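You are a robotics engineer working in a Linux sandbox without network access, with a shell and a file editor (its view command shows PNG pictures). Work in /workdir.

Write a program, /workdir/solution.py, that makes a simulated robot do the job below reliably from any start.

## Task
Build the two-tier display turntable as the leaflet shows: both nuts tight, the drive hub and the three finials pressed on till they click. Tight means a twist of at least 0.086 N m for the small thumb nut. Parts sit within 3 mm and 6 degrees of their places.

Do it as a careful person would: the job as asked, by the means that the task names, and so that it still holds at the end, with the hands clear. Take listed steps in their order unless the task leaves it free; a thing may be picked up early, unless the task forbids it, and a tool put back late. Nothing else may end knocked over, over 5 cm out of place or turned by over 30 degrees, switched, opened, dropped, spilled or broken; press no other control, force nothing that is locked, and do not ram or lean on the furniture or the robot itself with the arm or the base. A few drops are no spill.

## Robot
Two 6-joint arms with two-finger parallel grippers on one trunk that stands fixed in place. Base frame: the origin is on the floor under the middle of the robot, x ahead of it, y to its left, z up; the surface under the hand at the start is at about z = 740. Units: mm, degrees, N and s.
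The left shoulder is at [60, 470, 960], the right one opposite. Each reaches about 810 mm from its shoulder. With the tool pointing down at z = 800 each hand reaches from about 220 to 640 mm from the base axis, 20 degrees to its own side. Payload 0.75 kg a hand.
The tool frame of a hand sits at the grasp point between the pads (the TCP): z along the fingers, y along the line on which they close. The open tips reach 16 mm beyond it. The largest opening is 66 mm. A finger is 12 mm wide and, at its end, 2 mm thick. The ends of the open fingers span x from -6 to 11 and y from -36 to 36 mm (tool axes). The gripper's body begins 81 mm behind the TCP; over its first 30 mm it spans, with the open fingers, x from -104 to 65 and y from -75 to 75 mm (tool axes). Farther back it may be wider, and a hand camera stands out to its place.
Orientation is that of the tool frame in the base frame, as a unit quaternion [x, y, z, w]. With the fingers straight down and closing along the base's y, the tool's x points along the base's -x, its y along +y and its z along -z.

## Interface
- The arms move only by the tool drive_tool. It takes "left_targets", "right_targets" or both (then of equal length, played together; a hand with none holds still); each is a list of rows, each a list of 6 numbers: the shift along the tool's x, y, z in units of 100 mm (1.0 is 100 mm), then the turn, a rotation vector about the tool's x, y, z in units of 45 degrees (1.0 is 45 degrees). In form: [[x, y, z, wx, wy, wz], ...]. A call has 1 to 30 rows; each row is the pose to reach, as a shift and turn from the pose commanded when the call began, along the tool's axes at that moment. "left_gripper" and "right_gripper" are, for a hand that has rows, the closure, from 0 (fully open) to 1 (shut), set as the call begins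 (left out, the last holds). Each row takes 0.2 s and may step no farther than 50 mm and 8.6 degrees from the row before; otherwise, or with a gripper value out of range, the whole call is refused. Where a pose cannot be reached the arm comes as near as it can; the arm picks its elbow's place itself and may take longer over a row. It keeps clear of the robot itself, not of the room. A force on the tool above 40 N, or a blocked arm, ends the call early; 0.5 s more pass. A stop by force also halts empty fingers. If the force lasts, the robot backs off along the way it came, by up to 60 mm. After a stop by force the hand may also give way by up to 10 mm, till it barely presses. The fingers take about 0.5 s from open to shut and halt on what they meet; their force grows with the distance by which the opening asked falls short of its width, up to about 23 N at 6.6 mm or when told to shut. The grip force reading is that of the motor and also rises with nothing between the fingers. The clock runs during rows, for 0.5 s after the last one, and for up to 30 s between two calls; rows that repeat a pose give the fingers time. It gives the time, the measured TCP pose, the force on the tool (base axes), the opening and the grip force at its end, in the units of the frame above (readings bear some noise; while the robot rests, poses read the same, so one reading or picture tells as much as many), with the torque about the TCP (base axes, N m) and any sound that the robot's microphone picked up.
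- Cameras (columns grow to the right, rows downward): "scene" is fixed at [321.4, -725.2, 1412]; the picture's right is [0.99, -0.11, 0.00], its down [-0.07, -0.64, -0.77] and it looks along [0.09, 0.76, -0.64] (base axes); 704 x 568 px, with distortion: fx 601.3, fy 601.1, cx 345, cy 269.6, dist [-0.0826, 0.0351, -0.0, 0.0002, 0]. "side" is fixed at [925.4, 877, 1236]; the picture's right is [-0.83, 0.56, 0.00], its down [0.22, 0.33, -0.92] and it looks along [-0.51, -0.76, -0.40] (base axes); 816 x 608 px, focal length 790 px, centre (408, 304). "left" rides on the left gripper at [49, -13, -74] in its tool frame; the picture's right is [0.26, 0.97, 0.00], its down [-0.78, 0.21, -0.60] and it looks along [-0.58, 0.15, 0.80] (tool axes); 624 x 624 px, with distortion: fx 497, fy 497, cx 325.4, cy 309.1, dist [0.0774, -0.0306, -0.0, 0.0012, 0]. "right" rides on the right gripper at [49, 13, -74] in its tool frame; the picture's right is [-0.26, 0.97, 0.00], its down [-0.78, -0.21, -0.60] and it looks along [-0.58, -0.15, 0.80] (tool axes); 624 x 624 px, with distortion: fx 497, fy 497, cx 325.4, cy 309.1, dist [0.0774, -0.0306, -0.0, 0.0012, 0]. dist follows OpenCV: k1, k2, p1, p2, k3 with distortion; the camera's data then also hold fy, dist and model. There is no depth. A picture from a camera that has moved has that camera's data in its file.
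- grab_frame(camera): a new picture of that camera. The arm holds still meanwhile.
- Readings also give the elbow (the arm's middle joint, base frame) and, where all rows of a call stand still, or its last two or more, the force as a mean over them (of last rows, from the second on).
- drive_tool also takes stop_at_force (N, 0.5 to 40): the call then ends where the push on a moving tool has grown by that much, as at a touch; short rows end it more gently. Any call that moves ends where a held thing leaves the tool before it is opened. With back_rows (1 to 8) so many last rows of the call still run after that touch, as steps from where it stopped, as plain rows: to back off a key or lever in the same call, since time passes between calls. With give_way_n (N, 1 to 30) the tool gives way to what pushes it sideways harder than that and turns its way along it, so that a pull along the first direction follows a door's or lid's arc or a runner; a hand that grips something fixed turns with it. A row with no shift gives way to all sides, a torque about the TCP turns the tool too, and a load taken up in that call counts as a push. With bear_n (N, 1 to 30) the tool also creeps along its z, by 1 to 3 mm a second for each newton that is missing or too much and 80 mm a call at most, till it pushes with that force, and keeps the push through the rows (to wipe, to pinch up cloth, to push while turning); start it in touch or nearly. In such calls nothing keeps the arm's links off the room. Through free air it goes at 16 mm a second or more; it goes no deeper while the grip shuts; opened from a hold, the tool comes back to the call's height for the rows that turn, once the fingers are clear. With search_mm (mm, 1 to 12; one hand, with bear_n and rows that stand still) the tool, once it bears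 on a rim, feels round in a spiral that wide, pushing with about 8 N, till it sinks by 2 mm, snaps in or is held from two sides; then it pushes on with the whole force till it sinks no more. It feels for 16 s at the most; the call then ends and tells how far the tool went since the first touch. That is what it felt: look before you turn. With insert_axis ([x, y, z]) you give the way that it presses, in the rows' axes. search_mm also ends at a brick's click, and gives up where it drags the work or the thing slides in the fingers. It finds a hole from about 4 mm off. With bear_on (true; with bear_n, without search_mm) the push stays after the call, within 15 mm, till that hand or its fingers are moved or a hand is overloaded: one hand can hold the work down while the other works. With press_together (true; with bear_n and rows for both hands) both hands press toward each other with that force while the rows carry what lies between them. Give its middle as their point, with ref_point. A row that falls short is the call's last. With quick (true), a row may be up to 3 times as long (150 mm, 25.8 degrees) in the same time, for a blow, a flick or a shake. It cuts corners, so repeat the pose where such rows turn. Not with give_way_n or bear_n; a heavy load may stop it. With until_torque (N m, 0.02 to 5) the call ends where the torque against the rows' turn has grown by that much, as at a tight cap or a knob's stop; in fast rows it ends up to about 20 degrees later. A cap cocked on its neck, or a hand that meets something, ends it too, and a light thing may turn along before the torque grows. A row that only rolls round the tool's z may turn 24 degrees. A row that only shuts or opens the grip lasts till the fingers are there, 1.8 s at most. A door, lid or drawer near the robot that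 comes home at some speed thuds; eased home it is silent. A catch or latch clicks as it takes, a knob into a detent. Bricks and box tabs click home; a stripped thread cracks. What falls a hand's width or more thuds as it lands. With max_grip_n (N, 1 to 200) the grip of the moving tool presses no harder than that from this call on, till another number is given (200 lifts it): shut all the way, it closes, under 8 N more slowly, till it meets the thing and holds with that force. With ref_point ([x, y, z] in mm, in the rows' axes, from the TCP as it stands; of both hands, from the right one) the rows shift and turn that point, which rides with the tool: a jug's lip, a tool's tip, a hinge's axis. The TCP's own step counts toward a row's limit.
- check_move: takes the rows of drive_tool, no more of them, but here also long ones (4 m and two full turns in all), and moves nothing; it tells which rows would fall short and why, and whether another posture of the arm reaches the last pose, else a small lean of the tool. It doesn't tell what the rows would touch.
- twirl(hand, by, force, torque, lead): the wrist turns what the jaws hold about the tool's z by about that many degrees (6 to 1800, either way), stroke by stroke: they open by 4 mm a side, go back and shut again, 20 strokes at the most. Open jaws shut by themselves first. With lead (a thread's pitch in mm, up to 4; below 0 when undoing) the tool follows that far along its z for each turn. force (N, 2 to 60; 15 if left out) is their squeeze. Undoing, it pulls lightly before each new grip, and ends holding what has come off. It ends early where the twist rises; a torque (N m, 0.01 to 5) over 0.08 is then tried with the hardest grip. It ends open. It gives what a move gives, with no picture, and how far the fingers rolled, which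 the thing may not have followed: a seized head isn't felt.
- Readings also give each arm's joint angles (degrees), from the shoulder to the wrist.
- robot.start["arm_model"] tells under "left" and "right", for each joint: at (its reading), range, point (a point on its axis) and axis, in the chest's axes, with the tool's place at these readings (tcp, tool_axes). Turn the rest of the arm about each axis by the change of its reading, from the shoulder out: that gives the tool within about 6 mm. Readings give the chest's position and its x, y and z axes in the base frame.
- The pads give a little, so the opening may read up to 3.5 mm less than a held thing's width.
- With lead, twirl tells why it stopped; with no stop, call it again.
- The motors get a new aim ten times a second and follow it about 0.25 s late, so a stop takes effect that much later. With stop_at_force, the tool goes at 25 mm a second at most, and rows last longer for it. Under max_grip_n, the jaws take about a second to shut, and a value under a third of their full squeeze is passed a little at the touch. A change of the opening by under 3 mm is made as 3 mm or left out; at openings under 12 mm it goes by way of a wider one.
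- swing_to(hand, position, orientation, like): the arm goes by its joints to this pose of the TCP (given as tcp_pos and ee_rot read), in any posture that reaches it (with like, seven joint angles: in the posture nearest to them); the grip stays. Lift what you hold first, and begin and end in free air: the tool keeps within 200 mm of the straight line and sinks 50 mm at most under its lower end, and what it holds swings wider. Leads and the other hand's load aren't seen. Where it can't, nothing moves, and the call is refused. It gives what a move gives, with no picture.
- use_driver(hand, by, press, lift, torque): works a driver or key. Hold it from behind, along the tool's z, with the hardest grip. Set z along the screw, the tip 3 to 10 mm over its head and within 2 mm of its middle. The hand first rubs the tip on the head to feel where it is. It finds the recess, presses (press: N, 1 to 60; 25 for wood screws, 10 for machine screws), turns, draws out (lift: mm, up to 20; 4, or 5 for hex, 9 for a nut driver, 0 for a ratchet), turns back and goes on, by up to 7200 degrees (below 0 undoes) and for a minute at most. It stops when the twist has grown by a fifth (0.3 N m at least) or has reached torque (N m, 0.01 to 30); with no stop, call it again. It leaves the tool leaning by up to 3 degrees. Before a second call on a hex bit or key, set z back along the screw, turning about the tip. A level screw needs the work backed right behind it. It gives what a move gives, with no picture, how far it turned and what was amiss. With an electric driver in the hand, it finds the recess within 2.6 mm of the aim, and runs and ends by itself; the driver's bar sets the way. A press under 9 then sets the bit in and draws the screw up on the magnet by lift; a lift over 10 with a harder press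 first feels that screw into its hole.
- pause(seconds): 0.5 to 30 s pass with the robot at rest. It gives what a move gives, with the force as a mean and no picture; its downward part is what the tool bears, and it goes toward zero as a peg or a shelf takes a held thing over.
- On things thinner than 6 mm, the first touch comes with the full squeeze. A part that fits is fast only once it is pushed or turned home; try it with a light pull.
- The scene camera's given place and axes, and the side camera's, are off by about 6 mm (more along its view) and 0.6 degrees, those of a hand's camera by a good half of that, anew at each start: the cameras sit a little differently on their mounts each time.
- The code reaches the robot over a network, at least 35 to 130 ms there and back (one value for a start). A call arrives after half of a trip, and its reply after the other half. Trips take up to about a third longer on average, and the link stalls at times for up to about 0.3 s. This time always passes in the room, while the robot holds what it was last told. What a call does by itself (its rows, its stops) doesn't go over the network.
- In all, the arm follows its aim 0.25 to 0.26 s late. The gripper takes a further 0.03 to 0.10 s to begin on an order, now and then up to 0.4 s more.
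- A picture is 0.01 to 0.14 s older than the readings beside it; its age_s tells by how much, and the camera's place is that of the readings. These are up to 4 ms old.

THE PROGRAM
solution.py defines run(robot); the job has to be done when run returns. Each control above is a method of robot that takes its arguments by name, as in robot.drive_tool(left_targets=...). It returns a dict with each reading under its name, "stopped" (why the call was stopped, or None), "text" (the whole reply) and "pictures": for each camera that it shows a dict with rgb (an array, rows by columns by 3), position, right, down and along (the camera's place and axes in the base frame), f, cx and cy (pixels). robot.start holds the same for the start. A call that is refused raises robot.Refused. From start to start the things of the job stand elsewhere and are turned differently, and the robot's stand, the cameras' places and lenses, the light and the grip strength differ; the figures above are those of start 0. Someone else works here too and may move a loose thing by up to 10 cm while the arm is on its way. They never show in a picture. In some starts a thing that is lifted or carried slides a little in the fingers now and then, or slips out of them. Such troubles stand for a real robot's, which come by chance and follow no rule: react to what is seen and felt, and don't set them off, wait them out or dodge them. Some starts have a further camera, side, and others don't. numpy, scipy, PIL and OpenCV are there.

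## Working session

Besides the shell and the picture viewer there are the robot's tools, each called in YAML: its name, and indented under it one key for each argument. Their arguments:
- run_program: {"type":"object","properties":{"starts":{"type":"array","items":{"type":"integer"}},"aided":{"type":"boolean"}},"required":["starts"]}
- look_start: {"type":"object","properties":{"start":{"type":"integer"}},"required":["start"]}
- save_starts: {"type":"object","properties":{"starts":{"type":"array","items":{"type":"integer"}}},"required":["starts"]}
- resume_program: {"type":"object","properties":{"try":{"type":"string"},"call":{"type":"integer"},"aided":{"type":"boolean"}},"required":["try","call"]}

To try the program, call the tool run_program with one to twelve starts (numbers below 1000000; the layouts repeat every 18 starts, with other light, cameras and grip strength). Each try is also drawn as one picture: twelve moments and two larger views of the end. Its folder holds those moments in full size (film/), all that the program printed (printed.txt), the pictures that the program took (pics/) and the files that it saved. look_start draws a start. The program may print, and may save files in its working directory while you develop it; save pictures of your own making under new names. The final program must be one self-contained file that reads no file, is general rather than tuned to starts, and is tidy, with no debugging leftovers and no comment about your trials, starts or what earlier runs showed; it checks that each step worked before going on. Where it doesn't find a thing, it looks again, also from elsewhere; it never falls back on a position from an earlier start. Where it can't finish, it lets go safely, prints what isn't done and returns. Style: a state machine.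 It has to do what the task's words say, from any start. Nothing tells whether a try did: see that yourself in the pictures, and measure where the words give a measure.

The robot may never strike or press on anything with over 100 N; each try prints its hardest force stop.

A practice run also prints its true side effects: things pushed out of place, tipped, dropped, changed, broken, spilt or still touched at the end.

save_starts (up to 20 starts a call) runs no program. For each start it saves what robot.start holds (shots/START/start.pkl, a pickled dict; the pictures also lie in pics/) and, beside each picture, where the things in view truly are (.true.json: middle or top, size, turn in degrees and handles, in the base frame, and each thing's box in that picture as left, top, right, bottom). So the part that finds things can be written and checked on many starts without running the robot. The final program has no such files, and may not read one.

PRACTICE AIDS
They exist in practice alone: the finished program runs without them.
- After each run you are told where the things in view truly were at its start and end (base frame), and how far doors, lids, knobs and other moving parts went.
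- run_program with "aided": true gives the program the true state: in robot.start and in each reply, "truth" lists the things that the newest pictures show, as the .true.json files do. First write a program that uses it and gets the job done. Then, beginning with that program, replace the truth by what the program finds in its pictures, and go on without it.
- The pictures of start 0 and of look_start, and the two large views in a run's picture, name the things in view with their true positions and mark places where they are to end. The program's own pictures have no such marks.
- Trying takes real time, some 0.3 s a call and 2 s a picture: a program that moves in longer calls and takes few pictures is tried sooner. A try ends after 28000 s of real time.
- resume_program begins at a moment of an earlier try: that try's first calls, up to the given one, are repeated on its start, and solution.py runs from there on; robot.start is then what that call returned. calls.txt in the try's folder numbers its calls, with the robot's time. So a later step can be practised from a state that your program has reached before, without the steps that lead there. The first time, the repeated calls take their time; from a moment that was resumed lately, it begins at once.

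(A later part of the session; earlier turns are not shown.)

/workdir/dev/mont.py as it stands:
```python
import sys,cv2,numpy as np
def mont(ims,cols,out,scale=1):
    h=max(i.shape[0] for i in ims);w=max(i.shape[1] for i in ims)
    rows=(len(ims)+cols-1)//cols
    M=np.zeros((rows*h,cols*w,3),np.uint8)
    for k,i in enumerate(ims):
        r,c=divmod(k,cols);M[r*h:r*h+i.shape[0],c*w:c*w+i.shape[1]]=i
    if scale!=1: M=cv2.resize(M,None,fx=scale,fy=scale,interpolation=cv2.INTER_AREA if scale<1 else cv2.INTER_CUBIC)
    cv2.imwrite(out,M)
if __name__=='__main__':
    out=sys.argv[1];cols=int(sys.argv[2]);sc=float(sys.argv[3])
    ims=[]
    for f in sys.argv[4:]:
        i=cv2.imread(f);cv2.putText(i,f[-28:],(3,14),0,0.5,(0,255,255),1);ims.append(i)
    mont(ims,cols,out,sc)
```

```bash
cd /workdir; cat src/b_shape.py src/c_view.py
```

```text
from a_geom import *  # dev

# ---------------------------------------------------------------------------
# Shapes: convex solids that hide things, and edges that show in pictures
# ---------------------------------------------------------------------------


class Shape:
    """A union of convex solids with sampled edges."""

    def __init__(self, spacing=1.5):
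        self.spacing = spacing
        self.solids, self.colours, self.lines, self.cones = [], [], [], []

    def solid(self, corners, colour=None):
        self.solids.append(np.asarray(corners, float))
        self.colours.append(colour)

    def curve(self, points, tangents, crease=False):
        self.lines.append(np.c_[points, unit(tangents), np.full(len(points), crease)])

    def count(self, length):
        return max(1, int(round(length / self.spacing)))

    def line(self, a, b, crease=False):
        a, b = np.asarray(a, float), np.asarray(b, float)
        n = self.count(norm(b - a))
        s = (np.arange(n)[:, None] + 0.5) / n
        self.curve(a + s * (b - a), np.tile(b - a, (n, 1)), crease)

    def circle(self, r, z, at=np.eye(4), start=0.0, end=360.0):
        n = self.count(max(r, 3.5) * np.radians(end - start))
        a = np.radians(start + (end - start) * (np.arange(n) + 0.5) / n)
        c, s = np.cos(a), np.sin(a)
        self.curve(apply(at, np.c_[r * c, r * s, np.full(n, z)]), np.c_[-s, c, 0 * a] @ at[:3, :3].T)

    def prism(self, outline, z0, z1, colour=None, at=np.eye(4), edges=True):
        low, high = (apply(at, np.c_[outline, np.full(len(outline), z)]) for z in (z0, z1))
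        self.solid(np.r_[low, high], colour)
        for i in range(len(low) if edges else 0):
            for a, b in ((low[i - 1], low[i]), (high[i - 1], high[i]), (low[i], high[i])):
                self.line(a, b, True)

    def box(self, x0, x1, y0, y1, z0, z1, colour=None, at=np.eye(4), edges=True):
        self.prism([(x0, y0), (x1, y0), (x1, y1), (x0, y1)], z0, z1, colour, at, edges)

    def lathe(self, profile, colour=None, at=np.eye(4), rims=None):
        """A convex body of revolution from (radius, z) pairs; rims are those that show as circles."""
        sides = 12 if max(r for r, _ in profile) < 20 else 32
        a = np.arange(sides) * 2 * np.pi / sides
        rings = [np.c_[r * np.cos(a), r * np.sin(a), np.full(sides, z)] for r, z in profile]
        self.solid(apply(at, np.concatenate(rings)), colour)
        for i in range(len(profile)) if rims is None else rims:
            self.circle(*profile[i], at)
        for (r0, z0), (r1, z1) in zip(profile, profile[1:]):
            n = self.count(np.hypot(r1 - r0, z1 - z0))
            for s in (np.arange(n) + 0.5) / n:
                centre = apply(at, [0, 0, z0 + s * (z1 - z0)])
                self.cones.append(np.r_[centre, at[:3, 2], r0 + s * (r1 - r0), (r1 - r0) / (z1 - z0)])

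    def close(self):
        """Works out the solids' faces and drops the edges that are buried or flush."""
        faces = [np.unique(ConvexHull(s).equations.round(4), axis=0) for s in self.solids]
        self.faces = np.concatenate(faces).astype(np.float32)
        self.first = np.cumsum([0] + [len(f) for f in faces[:-1]])
        self.corners = np.concatenate(self.solids)
        self.centre = (self.corners.min(0) + self.corners.max(0)) / 2
        self.radius = np.linalg.norm(self.corners - self.centre, axis=1).max()
        self.cones = np.reshape(self.cones, (-1, 8))
        lines = np.concatenate(self.lines) if self.lines else np.zeros((0, 7))
        u = unit(np.cross(lines[:, 3:6], [0.31, 0.55, 0.77]))
        v = np.cross(lines[:, 3:6], u)
        probes = [lines[:, :3] + 0.2 * (u * np.cos(a) + v * np.sin(a)) for a in np.arange(12) * np.pi / 6]
        filled = sum((self.clearance(p) < 0).astype(int) for p in probes)
        self.kept = (lines[:, 6] == 0) | ((filled != 6) & (filled < 12))
        self.edges = lines[self.kept, :6]
        return self

    def clearance(self, points):
        """About how far each point lies outside the shape (below 0: inside)."""
        d = points @ self.faces[:, :3].T + self.faces[:, 3]
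        return np.maximum.reduceat(d, self.first, axis=1).min(1)

    def outline(self, eye):
        """Points and tangents of all edges, with the outlines of round solids as seen from eye."""
        centre, axis, r, slope = self.cones[:, :3], self.cones[:, 3:6], self.cones[:, 6], self.cones[:, 7]
        height = ((eye - centre) * axis).sum(1)
        aside = eye - centre - height[:, None] * axis
        cos = (r + slope * height) / np.maximum(np.linalg.norm(aside, axis=1), 1e-6)
        sin = np.sqrt(np.maximum(1 - cos**2, 0))
        parts, real = [self.edges], [np.ones(len(self.edges), bool)]
        for side in (-1, 1):
            out = unit(aside) * cos[:, None] + side * np.cross(axis, unit(aside)) * sin[:, None]
            parts.append(np.c_[centre + r[:, None] * out, unit(axis + slope[:, None] * out)])
            real.append(np.abs(cos) < 0.999)
        edges = np.concatenate(parts)
        return edges[:, :3], edges[:, 3:], np.concatenate(real)

    def cast(self, eye, rays, shrink=0.0):
        """For unit rays from eye: the distance to the first solid (inf: none) and that solid's number."""
        distance, which = np.full(len(rays), np.inf), np.zeros(len(rays), int)
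        to_centre = self.centre - eye
        near = to_centre @ to_centre - (rays @ to_centre)**2 < self.radius**2
        if near.any():
            slope = rays[near].astype(np.float32) @ self.faces[:, :3].T
            slope[slope == 0] = 1e-9
            t = -(self.faces[:, :3] @ eye + self.faces[:, 3] + shrink).astype(np.float32) / slope
            enter = np.maximum.reduceat(np.where(slope < 0, t, -np.inf), self.first, axis=1)
            leave = np.minimum.reduceat(np.where(slope > 0, t, np.inf), self.first, axis=1)
            enter[(enter >= leave) | (leave <= 0)] = np.inf
            distance[near], which[near] = enter.min(1), enter.argmin(1)
        return distance, which
from b_shape import *  # dev

# ---------------------------------------------------------------------------
# Pictures, and fitting shapes to their edges
# ---------------------------------------------------------------------------

OPPONENT = np.float32([[1 / 3, 1 / 3, 1 / 3], [0.9, -0.9, 0], [0.45, 0.45, -0.9]])


def sample(image, uv):
    """Bilinear samples of an image at an array (n, m, 2) of pixels."""
    return cv2.remap(image, np.ascontiguousarray(uv, np.float32), None, cv2.INTER_LINEAR,
                     borderMode=cv2.BORDER_REPLICATE)


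class View:
    """An undistorted picture with the camera's pose and the things that may hide others in it."""

    def __init__(self, picture, pose=None, balance=np.ones(3)):
        self.f, self.middle = picture['f'], np.array([picture['cx'], picture['cy']], float)
        lens = np.array([[self.f, 0, picture['cx']], [0, picture.get('fy', self.f), picture['cy']], [0, 0, 1]])
        pinhole = lens.copy()
        pinhole[1, 1] = self.f
        self.size = np.array(picture['rgb'].shape[1::-1])
        maps = cv2.initUndistortRectifyMap(lens, np.array(picture.get('dist', np.zeros(5)), float), None,
                                           pinhole, tuple(self.size), cv2.CV_32FC1)
        rgb = cv2.remap(np.float32(picture['rgb']), *maps, cv2.INTER_CUBIC, borderMode=cv2.BORDER_REPLICATE)
        self.valid = cv2.erode(np.uint8((maps[0] > 0) & (maps[0] < self.size[0] - 1) & (maps[1] > 0)
                                        & (maps[1] < self.size[1] - 1)), np.ones((7, 7)), borderValue=0)
        self.rgb = cv2.GaussianBlur(np.clip(rgb, 0, 255), (0, 0), 0.6)
        self.balance = np.float32(balance)
        self.lab = cv2.transform(self.rgb, OPPONENT)
        self.given = np.eye(4)
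        self.given[:3] = np.c_[picture['right'], picture['down'], picture['along'], picture['position']]
        self.given = to_pose(to_twist(self.given))
        self.pose = self.given if pose is None else pose
        self.blockers, self.maps = [], {}

    def project(self, points):
        local = apply(inv(self.pose), points)
        return self.middle + self.f * local[..., :2] / np.maximum(local[..., 2:], 1e-3)

    def rays(self, uv):
        uv = np.asarray(uv, float)
        flat = np.concatenate([(uv - self.middle) / self.f, np.ones(uv.shape[:-1] + (1,))], -1)
        return unit(flat) @ self.pose[:3, :3].T

    def on_level(self, uv, z):
        rays = self.rays(uv)
        return self.pose[:3, 3] + rays * (z - self.pose[2, 3]) / np.minimum(rays[..., 2:], -1e-3)

    def shows(self, uv):
        pixel = np.clip(np.round(uv), 0, self.size - 1).astype(int)
        return self.valid[pixel[..., 1], pixel[..., 0]] > 0

    def colour(self, name):
        """How much each pixel looks like the named colour, from 0 to 1."""
        if name not in self.maps:
            self.maps[name] = np.float32(colour_likeness(name, self.rgb * self.balance))
        return self.maps[name]

    def depth(self, rays, things, margin=0.0):
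        """The distance along each ray to the nearest of some (shape, pose) pairs."""
        nearest = np.full(len(rays), np.inf)
        for shape, pose in things:
            eye = apply(inv(pose), self.pose[:3, 3])
            nearest = np.minimum(nearest, shape.cast(eye, rays @ pose[:3, :3], -margin)[0])
        return nearest

    def sees(self, points, others=()):
        offset = np.atleast_2d(points) - self.pose[:3, 3]
        clear = self.depth(unit(offset), self.blockers + list(others)) > np.linalg.norm(offset, axis=1)
        return clear & self.shows(self.project(np.atleast_2d(points)))

    def edges(self, shape, pose, others=(), margin=0.8):
        """The visible edge samples of a shape: points, tangents, and the colours left and right of them."""
        eye = apply(inv(pose), self.pose[:3, 3])
        points, tangents, keep = shape.outline(eye)
        rays, reach = unit(points - eye), np.linalg.norm(points - eye, axis=1)
        aside = np.cross(rays, tangents)
        keep &= (np.linalg.norm(aside, axis=1) > 0.25) & self.shows(self.project(apply(pose, points)))
        index = np.flatnonzero(keep)
        index = index[shape.cast(eye, rays[index], 0.06)[0] > reach[index] - 0.1]
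        hidden = self.depth(rays[index] @ pose[:3, :3].T, self.blockers + list(others), margin)
        index = index[hidden > reach[index] + 0.5]
        names = np.array(shape.colours + [None], object)
        sides = []
        for side in (-1, 1):
            step = side * unit(aside[index]) * (2.0 / self.f + 0.25 / reach[index, None])
            distance, which = shape.cast(eye, unit(rays[index] + step))
            sides.append(names[np.where(np.isfinite(distance), which, -1)])
        return Edges(points[index], tangents[index], sides, index)

    def locate(self, edges, pose):
        """Pixels of edge samples, and the edges' normals there."""
        points = apply(pose, edges.points)
        uv = self.project(points)
        along = unit(self.project(points + 0.1 * edges.tangents @ pose[:3, :3].T) - uv)
        return uv, np.c_[-along[:, 1], along[:, 0]]

    def profiles(self, edges, uv, normal, reach):
        """Edge strength and quality along each normal, at whole pixels from -reach to reach."""
        steps = np.arange(-reach - 3, reach + 4)
        grid = uv[:, None] + steps[:, None] * normal[:, None]
        along = normal[:, None, ::-1] * [1.3, -1.3]
        lab = (sample(self.lab, grid) + sample(self.lab, grid + along) + sample(self.lab, grid - along)) / 3
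        strength = np.linalg.norm(lab[:, 4:-2] - lab[:, 2:-4], axis=2)
        contrast = strength / (lab[:, 3:-3, 0] + 30)
        quality = contrast**2 / (contrast**2 + 0.07**2)
        for name, sign in edges.signs.items():
            rows = sign != 0
            like = sample(self.colour(name), grid[rows])
            rise = (like[:, 6:] - like[:, :-6]) * sign[rows, None]
            quality[rows] *= 0.25 + 0.75 * np.clip(rise * 1.6, 0, 1)
        return strength, quality

    def match(self, edges, pose, spread):
        """For each sample the best edge near it: its pixel, the normal and how good it is."""
        uv, normal = self.locate(edges, pose)
        reach = int(np.ceil(2.5 * spread)) + 1
        strength, quality = self.profiles(edges, uv, normal, reach)
        before, here, after = strength[:, :-2], strength[:, 1:-1], strength[:, 2:]
        peak = (here >= before) & (here > after)
        offset = np.arange(1 - reach, reach) + peak * 0.5 * (after - before) / np.maximum(
            2 * here - before - after, 1e-6)
        quality = quality[:, 1:-1] * peak
        best = (np.arange(len(uv)), np.argmax(quality * np.exp(-0.5 * (offset / spread)**2), axis=1))
        return uv + offset[best][:, None] * normal, normal, quality[best]

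    def slide(self, shape, pose, reach, others=()):
        """Shifts a shape across the picture, by up to reach pixels, to where its edges fit best."""
        edges = self.edges(shape, pose, others)
        if len(edges.points) < 8:
            return pose, 0.0
        uv, normal = self.locate(edges, pose)
        offsets = np.arange(-reach, reach + 1, 2.0)
        moves = np.stack(np.meshgrid(offsets, offsets), -1).reshape(-1, 2)
        rows = np.arange(0, len(uv), len(uv) // 200 + 1)
        grid = uv[rows, None] + moves
        before, after = (grid + 2 * side * normal[rows, None] for side in (-1, 1))
        a, b = sample(self.lab, before), sample(self.lab, after)
        contrast = np.linalg.norm(b - a, axis=2) / (0.5 * (a + b)[..., 0] + 30)
        quality = contrast**2 / (contrast**2 + 0.12**2)
        for name, sign in edges.signs.items():
            sign = sign[rows]
            rise = sample(self.colour(name), after + normal[rows, None]) - sample(
                self.colour(name), before - normal[rows, None])
            quality *= np.where(sign[:, None] != 0, 0.25 + 0.75 * np.clip(1.6 * rise * sign[:, None], 0, 1), 1)
        score = quality.mean(0)
        centre = apply(pose, edges.points.mean(0))
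        offset = centre - self.pose[:3, 3]
        ray = self.rays(self.project(centre) + moves[score.argmax()])
        return shift(*(ray * norm(offset) - offset)) @ pose, float(score.max())

    def fit(self, shape, pose, sigma, spreads=(4, 2, 1.2), others=(), prior=None):
        """Refines a shape's pose. sigma is the doubt about the prior pose, along and about the shape's axes."""
        prior = pose if prior is None else prior
        stiffness = np.diag(1 / np.square(np.array(sigma, float)))
        result = Fit(pose, 0.0, 0, stiffness)
        for i, spread in enumerate(spreads):
            if i in (0, len(spreads) - 1):
                edges = self.edges(shape, pose, others)
            if len(edges.points) < 8:
                return result
            target, normal, quality = self.match(edges, pose, spread)
            for _ in range(4):
                in_camera = inv(self.pose) @ pose
                x = apply(in_camera, edges.points)
                miss = ((target - self.middle - self.f * x[:, :2] / x[:, 2:]) * normal).sum(1)
                push = np.c_[normal, -(normal * x[:, :2]).sum(1) / x[:, 2]] * self.f / x[:, 2:] @ in_camera[:3, :3]
                rows = np.c_[push, np.radians(np.cross(edges.points, push))]
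                weight = quality / (1 + (miss / (0.5 * spread))**2)**2
                scale = 2.0 / (1 + weight.sum() / 60)
                information = scale * (rows.T * weight) @ rows + stiffness
                pull = scale * rows.T @ (weight * miss) - stiffness @ to_twist(inv(prior) @ pose)
                pose = pose @ to_pose(np.linalg.solve(information, pull))
        score = float(np.mean(quality * np.exp(-0.5 * (miss / 0.9)**2)))
        return Fit(pose, score, len(miss), information)


class Edges:
    """Edge samples of a shape in its own frame; signs tell on which side a colour lies."""

    def __init__(self, points, tangents, sides, index):
        self.points, self.tangents, self.index = points, tangents, index
        self.signs = {name: (sides[1] == name).astype(int) - (sides[0] == name)
                      for name in set(np.r_[sides[0], sides[1]]) if name}
        self.signs = {name: sign for name, sign in self.signs.items() if sign.any()}


class Fit:
    """A fitted pose, the share of its edges that were found, their number, and the pose's information."""

    def __init__(self, pose, score, count, information):
        self.pose, self.score, self.count, self.information = pose, score, count, information


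def ramp(x, low, high):
    return np.clip((x - low) / (high - low), 0, 1)


def colour_likeness(name, rgb):
    r, g, b = (rgb[..., i] + 4 for i in range(3))
    if name == 'blue':
        return ramp(b / r, 1.25, 1.7)
    if name == 'green':
        return ramp(g / np.maximum(r, b), 1.12, 1.4)
    if name == 'red':
        return ramp(r / g, 1.6, 2.2) * ramp(b / g, 0.65, 0.8)
    if name == 'orange':
        return ramp(r / g, 1.5, 1.85) * ramp(b / g, 0.75, 0.6)
    if name == 'brass':
        return ramp(b / g, 0.68, 0.5) * ramp(r / g, 1.7, 1.5)
    if name == 'black':
        return ramp(np.maximum(r, g), 95, 55)
    if name == 'grey':
        return ramp(b / r, 0.8, 0.97)
    raise KeyError(name)
```

```bash
cd /workdir; cat dev/d.py dev/kin.py dev/base.py; cat solution.py
```

```text
import sys;sys.path.insert(0,'/workdir/src');sys.path.insert(0,'/workdir/dev')
import pickle,glob,time,json
from c_view import *
from mont import mont
np.set_printoptions(suppress=True,linewidth=200,precision=2)
def pk(f): return pickle.load(open(f,'rb'))
def draw(v,things,sc=1,crop=None,gam=0.8,text=None):
    im=(255*(np.clip(v.rgb,0,255)/255)**gam).astype(np.uint8)[:,:,::-1].copy()
    x0,y0=0,0
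    if crop is not None:
        cx,cy,r=[int(a) for a in crop];x0,y0=cx-r,cy-r
        im=cv2.copyMakeBorder(im,1000,1000,1000,1000,0)[1000+y0:1000+y0+2*r,1000+x0:1000+x0+2*r]
    im=cv2.resize(im,None,fx=sc,fy=sc,interpolation=cv2.INTER_CUBIC)
    for k,(s,p) in enumerate(things):
        e=v.edges(s,p,[t for i,t in enumerate(things) if i!=k and t[0] is not s and False])
        uv=(v.project(apply(p,e.points))-[x0,y0]+0.5)*sc-0.5
        for u in uv: cv2.circle(im,(int(u[0]*16),int(u[1]*16)),12,[(0,0,255),(0,255,0),(255,0,255),(255,255,0)][k%4],-1,cv2.LINE_AA,4)
    if text: cv2.putText(im,text,(3,14),0,0.5,(0,255,255),1)
    return im
def top(v,c,z,half,res):
    n=int(2*half*res);g=(np.arange(n)+0.5)/res-half
    X=np.stack(np.broadcast_arrays(c[0]-g[:,None],c[1]-g[None,:],z),-1)
    im=sample(v.rgb,v.project(X));im=(255*(np.clip(im,0,255)/255)**0.8).astype(np.uint8)[:,:,::-1].copy()
    for k in range(-int(half//10)*10,int(half)+1,10):
        u=int((half-k)*res);cv2.line(im,(u,0),(u,8 if k%50 else 16),(0,0,255));cv2.line(im,(0,u),(8 if k%50 else 16,u),(0,0,255))
    return im
def mount(h):
    s=1 if h=='left' else -1
    M=np.eye(4);a=unit([-0.577,0.1525*s,0.8025]);r=unit([0.1525*s,0.577,0]);M[:3]=np.c_[r,np.cross(a,r),a,[48.7,-13*s,-73.3]];return M
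def fingers(w):
    s=Shape()
    for side in(-1,1):
        V=np.array([[7.75,0,16.5],[-2,-0.14,16.1],[7.56,1.56,17.06],[-22.04,5.58,-39.5],[13.98,15.62,-14.5],[-2,1.5,16.3],[-22,22,-40],[21,5,-40],[19,26,-40]])*[1,side,1]+[0,side*w/2,0]
        for a,b in((0,1),(1,3),(2,4)): s.line(V[a],V[b])
        s.solid(V,'black')
        s.solid(np.array([[x,y,z] for x,z in((20,-36),(27.5,-43),(29,-52),(20,-66),(-22,-66),(-24,-40)) for y in(4,28)])*[1,side,1]+[0,side*w/2,0],'black')
    return s.close()
def calmount(js,h):
    M=mount(h);P=np.eye(4)
    for j in js:
        v=View(j,M);s=fingers(j['read'][h+'_grip_width'] if 'read' in j else 66)
        P=v.fit(s,P,[4,4,4,.4,.4,.4],spreads=(30,20,12,6,3,1.5,1.2),prior=np.eye(4)).pose
    return inv(P)@M
def bundle(make,th,free,obs,spreads=(3,2,1.2,1.2),sigma=None,verbose=True):
    """obs: list of [view,pose]; refines th (dict) and poses"""
    for sp in spreads:
        S=make(th);Sd=[]
        for k in free:
            t=dict(th);t[k]+=1e-3;s=make(t);s.edges=np.concatenate(s.lines)[S.kept,:6];Sd.append(s)
        H=np.eye(len(free))*1.0;g=np.zeros(len(free));keep=[];rs=[]
        for o in obs:
            v,pose=o[0],o[1];others=o[2] if len(o)>2 else ()
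            F=v.fit(S,pose,[30]*3+[10]*3 if sigma is None else sigma,spreads=(sp,sp),others=others);o[1]=pose=F.pose
            e=v.edges(S,pose,others)
            if len(e.points)<10: continue
            t,n,q=v.match(e,pose,sp);eye=apply(inv(pose),v.pose[:3,3])
            f=lambda P,T=pose:((v.project(apply(T,P))-t)*n).sum(1)
            r=f(e.points);w=q/(1+(r/(0.5*sp))**2)**2
            A=np.array([(f(s.outline(eye)[0][e.index])-r)/1e-3 for s in Sd]).T
            B=np.array([(f(e.points,pose@to_pose(d*1e-3))-r)/1e-3 for d in np.eye(6)]).T
            Hb=(B.T*w)@B+np.diag(1/np.square(np.array([30]*3+[10]*3 if sigma is None else sigma,float)));Hab=(A.T*w)@B
            H+=(A.T*w)@A-Hab@np.linalg.solve(Hb,Hab.T);g+=A.T@(w*r)-Hab@np.linalg.solve(Hb,B.T@(w*r));rs.append(F.score)
        d=-np.linalg.solve(H,g)
        for k,x in zip(free,d): th[k]+=x
        if verbose: print(sp,'score',np.round([np.min(rs),np.median(rs)],2),'step',np.round(np.abs(d).max(),2))
    sd=np.sqrt(np.diag(np.linalg.inv(H)))
    print(' '.join(f'{k}={th[k]:.2f}({s:.2f})' for k,s in zip(free,sd)))
    return th
import numpy as np, pickle
from scipy.spatial.transform import Rotation as Rot
R0=np.diag([-1.,1,-1])
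def Rz(a):
    c,s=np.cos(np.radians(a)),np.sin(np.radians(a));return np.array([[c,-s,0],[s,c,0],[0,0,1]])
def Ry(a):
    c,s=np.cos(np.radians(a)),np.sin(np.radians(a));return np.array([[c,0,s],[0,1,0],[-s,0,c]])
def Rx(a):
    c,s=np.cos(np.radians(a)),np.sin(np.radians(a));return np.array([[1,0,0],[0,c,-s],[0,s,c]])
L1,L2,L3,OFF=305.94,300.,199.7,11.31
SH={'left':np.array([60,470,960.]),'right':np.array([60,-470,960.])}
SG={'left':-1,'right':1}
def fk(h,q):
    s=SG[h]
    A=Rz(s*q[0]);E=SH[h]+A@Ry(q[1]+OFF)@[0,0,L1]
    F=A@Ry(q[1]+q[2]-90);W=E+F@[L2,0,0]
    G=F@Rx(s*q[3])@Ry(q[4])@Rx(s*q[5])
    R=G@Ry(-90)@R0
    return W+R[:,2]*L3,R
def ik(h,p,R):
    s=SG[h];v=p-L3*R[:,2]-SH[h]
    ph=np.degrees(np.arctan2(v[1],v[0]));r=np.hypot(v[0],v[1]);d=np.hypot(r,v[2])
    if d>L1+L2: return None
    b=np.degrees(np.arctan2(r,v[2]))
    a1=b-np.degrees(np.arccos((L1*L1+d*d-L2*L2)/(2*L1*d)));a2=b+np.degrees(np.arccos((L2*L2+d*d-L1*L1)/(2*L2*d)))
    F=Rz(ph)@Ry(a2-90);G=F.T@R@R0@Ry(90)
    q5=np.degrees(np.arccos(G[0,0]));q4=np.degrees(np.arctan2(G[1,0],-G[2,0]));q6=np.degrees(np.arctan2(G[0,1],G[0,2]))
    return np.array([s*ph,a1-OFF,a2-a1+OFF,s*q4,q5,s*q6])
def dist(h,p,R): return np.linalg.norm(p-L3*R[:,2]-SH[h])
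def radial(h,p,tilt,yaw=0):
    v=np.array(p)-SH[h];return Rz(np.degrees(np.arctan2(v[1],v[0])))@Ry(-tilt)@Rz(yaw)@R0
def joints(o,h): return np.delete(np.array(o[h+'_joint angles']),2)
class Arm:
    def __init__(s,robot,h):
        s.r=robot;s.h=h;s.p=np.array(robot.start[h+'_tcp_pos'],float);s.R=Rot.from_quat(robot.start[h+'_ee_rot']).as_matrix();s.log=[]
    def move(s,p,R,g=None,step=30,hold=1,**kw):
        p=np.array(p,float)
        assert dist(s.h,p,R)<603,(p,dist(s.h,p,R))
        d=s.R.T@(p-s.p);w=Rot.from_matrix(s.R.T@R).as_rotvec(degrees=True)
        n=int(max(1,np.ceil(np.linalg.norm(d)/step),np.ceil(np.linalg.norm(w)/8)))
        rows=[list(d*(i+1)/n/100)+list(w*(i+1)/n/45) for i in range(n)]
        rows+=[rows[-1]]*hold
        a={s.h+'_targets':rows[:30]}
        if g is not None:a[s.h+'_gripper']=g
        o=s.r.drive_tool(**a,**kw)
        s.p=p;s.R=R
        s.rep(o,'move')
        return o
    def rep(s,o,tag):
        Rm=Rot.from_quat(o[s.h+'_ee_rot']).as_matrix()
        np.set_printoptions(suppress=True,linewidth=200)
        print(tag,s.h[0],np.round(s.p),'d',round(dist(s.h,s.p,s.R)),'err',np.round(np.array(o[s.h+'_tcp_pos'])-s.p,1),np.round(Rot.from_matrix(Rm@s.R.T).as_rotvec(degrees=True),1),'dq',np.round(ik(s.h,np.array(o[s.h+'_tcp_pos']),Rm)-ik(s.h,s.p,s.R),2),'F',o[s.h+'_contact_force'],o['stopped'],o['t'])
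        s.log.append((tag,s.p.copy(),s.R.copy(),{k:v for k,v in o.items() if k not in('pictures','text')}))
    def pause(s,t):
        o=s.r.pause(seconds=t);s.rep(o,'paus');return o
if __name__=='__main__':
    for n in (0,1,8):
        st=pickle.load(open(f'shots/{n}/start.pkl','rb'))
        for h in SH:
            q=np.delete(st['arm_model'][h]['at'],2);p,R=fk(h,q)
            print(p-[0,0,960]-st['arm_model'][h]['tcp'],np.abs(R.T-st['arm_model'][h]['tool_axes']).max(),ik(h,p,R)-q, p-st[h+'_tcp_pos'])
    print(ik('left',np.array([516.9,198.5,1004.1]),Rot.from_quat([-0.001,0.977,-0.002,0.213]).as_matrix()))
CAMP={'left':np.array([49,-13,-74.]),'right':np.array([49,13,-74.])}
def view(h,T,d,tilt,yaw,up=0):
    R=radial(h,T,tilt,yaw)
    a=-CAMP[h]/np.linalg.norm(CAMP[h]);a=a+np.array([0.78,0,0.6])*up;a/=np.linalg.norm(a)
    return np.array(T)-R@(a*d+CAMP[h]),R
def snap(robot,A,name):
    o=robot.grab_frame(camera=A.h);p=o['pictures'][A.h];p['read']=A.log[-1][3];p['cmd']=(A.p,A.R);p['h']=A.h
    pickle.dump(p,open(name+'.pkl','wb'));return p
from d import *
TH=dict(h=95,cr=12,t=10,Rs=70,a=12.5,b=9.5,wa=3,wb=3,sh=7,cy=-14,ri=25.6,ro=31,rh=6,op=36,sx=29,sy=-14,sr=3.5,s1=18,tr=2,s2=26,s3=28,tr2=1.3,hy=95)
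def make(t):
    t=type('T',(),t);s=Shape(2.5)
    pts=[]
    for k,(sx,sy) in enumerate(((1,1),(-1,1),(-1,-1),(1,-1))):
        at=shift(sx*(t.h-t.cr),sy*(t.hy-t.cr),0)
        for z in(0,-t.t): s.circle(t.cr,z,at,90*k,90*k+90)
        a=np.radians(90*k+np.arange(4)*30);pts+=list(at[:2,3]+t.cr*np.c_[np.cos(a),np.sin(a)])
    for i in range(0,16,4):
        s.line(np.r_[pts[i-1],0],np.r_[pts[i],0])
    s.prism(np.array(pts),-t.t,0,edges=False)
    for k in range(4):
        at=rz(45+90*k)@shift(t.Rs,0,0)
        for sg in(-1,1):
            s.box(-t.a-t.wa,t.a+t.wa,sg*t.b,sg*(t.b+t.wb),0,t.sh,'grey',at)
            s.box(sg*t.a,sg*(t.a+t.wa),-t.b,t.b,0,t.sh,'grey',at)
    at=shift(0,t.cy,0);A=np.linspace(-90+t.op,270-t.op,13)
    for r in(t.ri,t.ro):
        for z in(0,t.rh): s.circle(r,z,at,A[0],A[-1])
    P=lambda r,a:(r*np.cos(np.radians(a)),r*np.sin(np.radians(a)))
    for a,b in zip(A,A[1:]): s.prism([P(t.ri+.55,a),P(t.ro,a),P(t.ro,b),P(t.ri+.55,b)],0,t.rh,'grey',at,False)
    for a in A[[0,-1]]:
        for z in(0,t.rh): s.line(apply(at,np.r_[P(t.ri,a),z]),apply(at,np.r_[P(t.ro,a),z]))
    for sg in(-1,1):
        at=shift(sg*t.sx,t.sy,0)
        s.lathe([(t.sr,0),(t.sr,t.s1)],None,at,[1]);s.lathe([(t.tr,t.s1),(t.tr,t.s2),(t.tr2,t.s3)],None,at,[2])
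    return s.close()
if __name__=='__main__':
    D='runs/007_start1/';M={h:calmount([pk(D+f'fing_{h}_0.pkl')],h) for h in('left','right')}
    S=make(TH);obs=[];J=[]
    for f in sorted(glob.glob(D+'base_*.pkl')):
        j=pk(f);h=j['h'];v=View(j);v.blockers=[(fingers(66),v.pose@inv(M[h]))]
        best=None
        for yaw in(-3,0,3):
            p,sc=v.slide(S,shift(485,92,760)@rz(yaw),70)
            F=v.fit(S,p,[10,10,10,4,4,4],(6,4,3,2,1.5))
            if best is None or F.score>best.score: best=F
        obs.append([v,best.pose]);J.append(j)
    print(np.round([v.fit(S,p,[10]*6).score for v,p in obs],2))
    th=bundle(make,dict(TH),[k for k in TH if k!='h'],obs,(4,3,2,2,1.2,1.2,1.2))
    S=make(th);pickle.dump((th,[(j['h'],j['read'],j['cmd'],v.given,inv(p)@v.pose,v.fit(S,p,[10]*6).score) for j,(v,p) in zip(J,obs)],M),open('dev/base1.pkl','wb'))
    print(np.round([v.fit(S,p,[10]*6).score for v,p in obs],2))
    mont([draw(obs[k][0],[(S,obs[k][1])],1.5) for k in(36,60)],2,'dev/v/a.png')
import sys; sys.path.insert(0,'/workdir/dev')
from kin import *
def run(robot):
    L=Arm(robot,'left');Rr=Arm(robot,'right')
    for A,P in((L,[560,250,960]),(Rr,[560,-300,960])):
        A.move(P,Ry(-35)@R0)
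        for k,g in enumerate((0,0.2,0.4,0.55,0.7,0.85,1)):
            A.move(P,A.R,g=g,hold=4);snap(robot,A,f'fing_{A.h}_{k}')
    Rr.move([420,-80,950],Rz(90)@Ry(-50)@R0,g=0)
    for k,(yaw,g) in enumerate(((0,0.5),(45,0.5),(90,0.5),(-45,0.5),(-90,0.5))):
        L.move([400,90,940],Rz(yaw-40)@R0,g=g,hold=3);Rr.pause(0.5);snap(robot,Rr,f'side_{k}')
    Rr.move([350,-300,1000],R0)
    L.move([400,90,940],R0,g=0)
    rng=np.random.default_rng(0);k=0
    T=np.array([485,95,765.])
    while k<36:
        p,R=view('left',T+rng.uniform(-15,15,3)*[1,1,0],rng.uniform(170,300),rng.uniform(-25,30),rng.uniform(-100,100),0.25)
        if dist('left',p,R)>595 or p[2]<850 or np.linalg.norm(Rot.from_matrix(R.T@L.R).as_rotvec())>1.6 or ik('left',p,R)[4]>115 or ik('left',p,R)[4]<25: continue
        L.move(p,R,hold=3);snap(robot,L,f'base_{k:02d}');k+=1
    P=np.array([470,110,840.]);R=radial('left',P,0)
    L.move(P,R,hold=3);snap(robot,L,f'base_{k:02d}');k+=1
    u=Rz(-41)@[1,0,0];v=Rz(49)@[1,0,0];w=np.array([0,0,1.])
    for d in (v*4,v*8,v*4,v*0,v*-4,v*0,u*8,u*0,u*-8,u*0,w*20,w*0):
        L.move(P+d,R,hold=3);snap(robot,L,f'base_{k:02d}');k+=1
    for d in (Rz(3),Rz(0),Rz(-3),Rz(0)):
        L.move(P,R@d,hold=3);snap(robot,L,f'base_{k:02d}');k+=1
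    L.move([300,300,1000],R0)
    n=0
    while n<16:
        p,R=view('right',T+rng.uniform(-15,15,3)*[1,1,0],rng.uniform(200,330),rng.uniform(0,35),rng.uniform(-60,60),0.25)
        if dist('right',p,R)>595 or p[2]<880 or np.linalg.norm(Rot.from_matrix(R.T@Rr.R).as_rotvec())>1.9 or ik('right',p,R)[4]<25: continue
        Rr.move(p,R,hold=3);snap(robot,Rr,f'base_{k:02d}');k+=1;n+=1
```

View /workdir/start0/pics/000_scene.png

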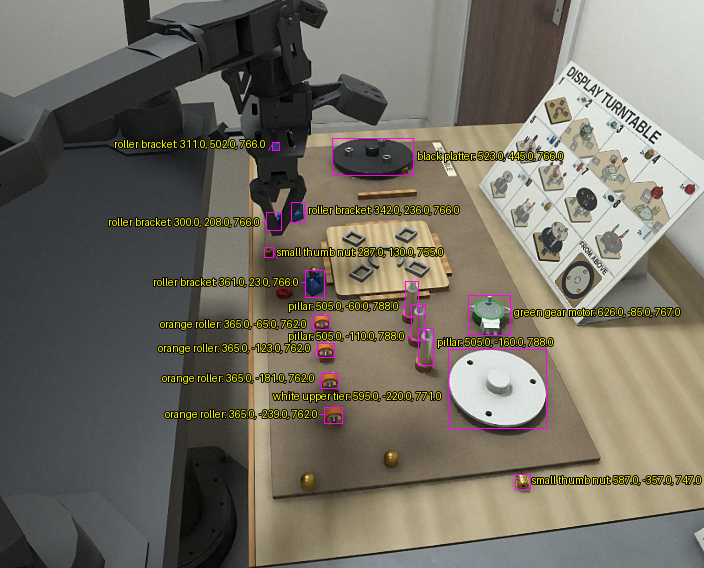

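```bash
cd /workdir; ls runs/006_start1/*.pkl | sed 's/.*\///' | tr '\n' ' '; ls runs/005_start0 runs/004_start0 | head -50; ls dev/v; cat dev/pm.py dev/mont.py; cat shots/1/*scene*.true.json 2>/dev/null | head -50; ls shots/1 shots/1/*
```

```text
brk_0.pkl brk_1.pkl brk_2.pkl brk_3.pkl brk_4.pkl brk_5.pkl brk_6.pkl brk_7.pkl fin_0.pkl fin_1.pkl fin_2.pkl fin_3.pkl fin_4.pkl hub_0.pkl hub_1.pkl hub_2.pkl hub_3.pkl hub_4.pkl hub_5.pkl hub_6.pkl hub_7.pkl log.pkl motor_0.pkl motor_1.pkl motor_2.pkl motor_3.pkl motor_4.pkl motor_5.pkl motor_6.pkl motor_7.pkl nut_0.pkl nut_1.pkl nut_2.pkl nut_3.pkl nut_4.pkl nut_5.pkl nut_6.pkl nut_7.pkl pil_0.pkl pil_1.pkl pil_2.pkl pil_3.pkl plat_0.pkl plat_1.pkl plat_2.pkl plat_3.pkl plat_4.pkl plat_5.pkl roll_0.pkl roll_1.pkl roll_2.pkl roll_3.pkl roll_4.pkl roll_5.pkl roll_6.pkl roll_7.pkl tier_0.pkl tier_1.pkl tier_2.pkl tier_3.pkl runs/004_start0:
calls.txt
film
film.png
pics
printed.txt
solution.py

runs/005_start0:
calls.txt
film
film.png
log.pkl
pics
printed.txt
solution.py
a.png
b.png
c.png
leaf.png
import sys,pickle,cv2,numpy as np
sys.path.insert(0,'/workdir/dev')
from mont import mont
out=sys.argv[1];cols=int(sys.argv[2]);sc=float(sys.argv[3]);x0,y0,x1,y1=map(int,sys.argv[4].split(','))
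ims=[]
for f in sys.argv[5:]:
    i=pickle.load(open(f,'rb'))['rgb'][:,:,::-1] if f.endswith('pkl') else cv2.imread(f)
    i=np.ascontiguousarray(i[y0:y1,x0:x1]);i=(255*(i/255.)**0.8).astype(np.uint8)
    cv2.putText(i,f.split('/')[-1][:-4],(3,14),0,0.5,(0,255,255),1);ims.append(i)
mont(ims,cols,out,sc)
import sys,cv2,numpy as np
def mont(ims,cols,out,scale=1):
    h=max(i.shape[0] for i in ims);w=max(i.shape[1] for i in ims)
    rows=(len(ims)+cols-1)//cols
    M=np.zeros((rows*h,cols*w,3),np.uint8)
    for k,i in enumerate(ims):
        r,c=divmod(k,cols);M[r*h:r*h+i.shape[0],c*w:c*w+i.shape[1]]=i
    if scale!=1: M=cv2.resize(M,None,fx=scale,fy=scale,interpolation=cv2.INTER_AREA if scale<1 else cv2.INTER_CUBIC)
    cv2.imwrite(out,M)
if __name__=='__main__':
    out=sys.argv[1];cols=int(sys.argv[2]);sc=float(sys.argv[3])
    ims=[]
    for f in sys.argv[4:]:
        i=cv2.imread(f);cv2.putText(i,f[-28:],(3,14),0,0.5,(0,255,255),1);ims.append(i)
    mont(ims,cols,out,sc)
shots/1/start.pkl

shots/1:
pics
start.pkl

shots/1/pics:
000_left.json
000_left.png
000_left.true.json
000_right.json
000_right.png
000_right.true.json
000_scene.json
000_scene.png
000_scene.true.json
000_side.json
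000_side.png
000_side.true.json
```

```bash
cd /workdir; R=runs/006_start1; python dev/pm.py dev/v/a.png 4 0.8 60,0,564,504 $R/motor_{0,3,5,7}.pkl $R/hub_{1,3,5,7}.pkl $R/brk_{1,3,5,7}.pkl; python dev/pm.py dev/v/b.png 4 0.8 60,0,564,504 $R/plat_{0,3}.pkl $R/roll_{3,5}.pkl $R/nut_{3,5}.pkl $R/fin_{1,3}.pkl $R/pil_{1,3}.pkl $R/tier_{1,3}.pkl
```

```text
(no output)
```

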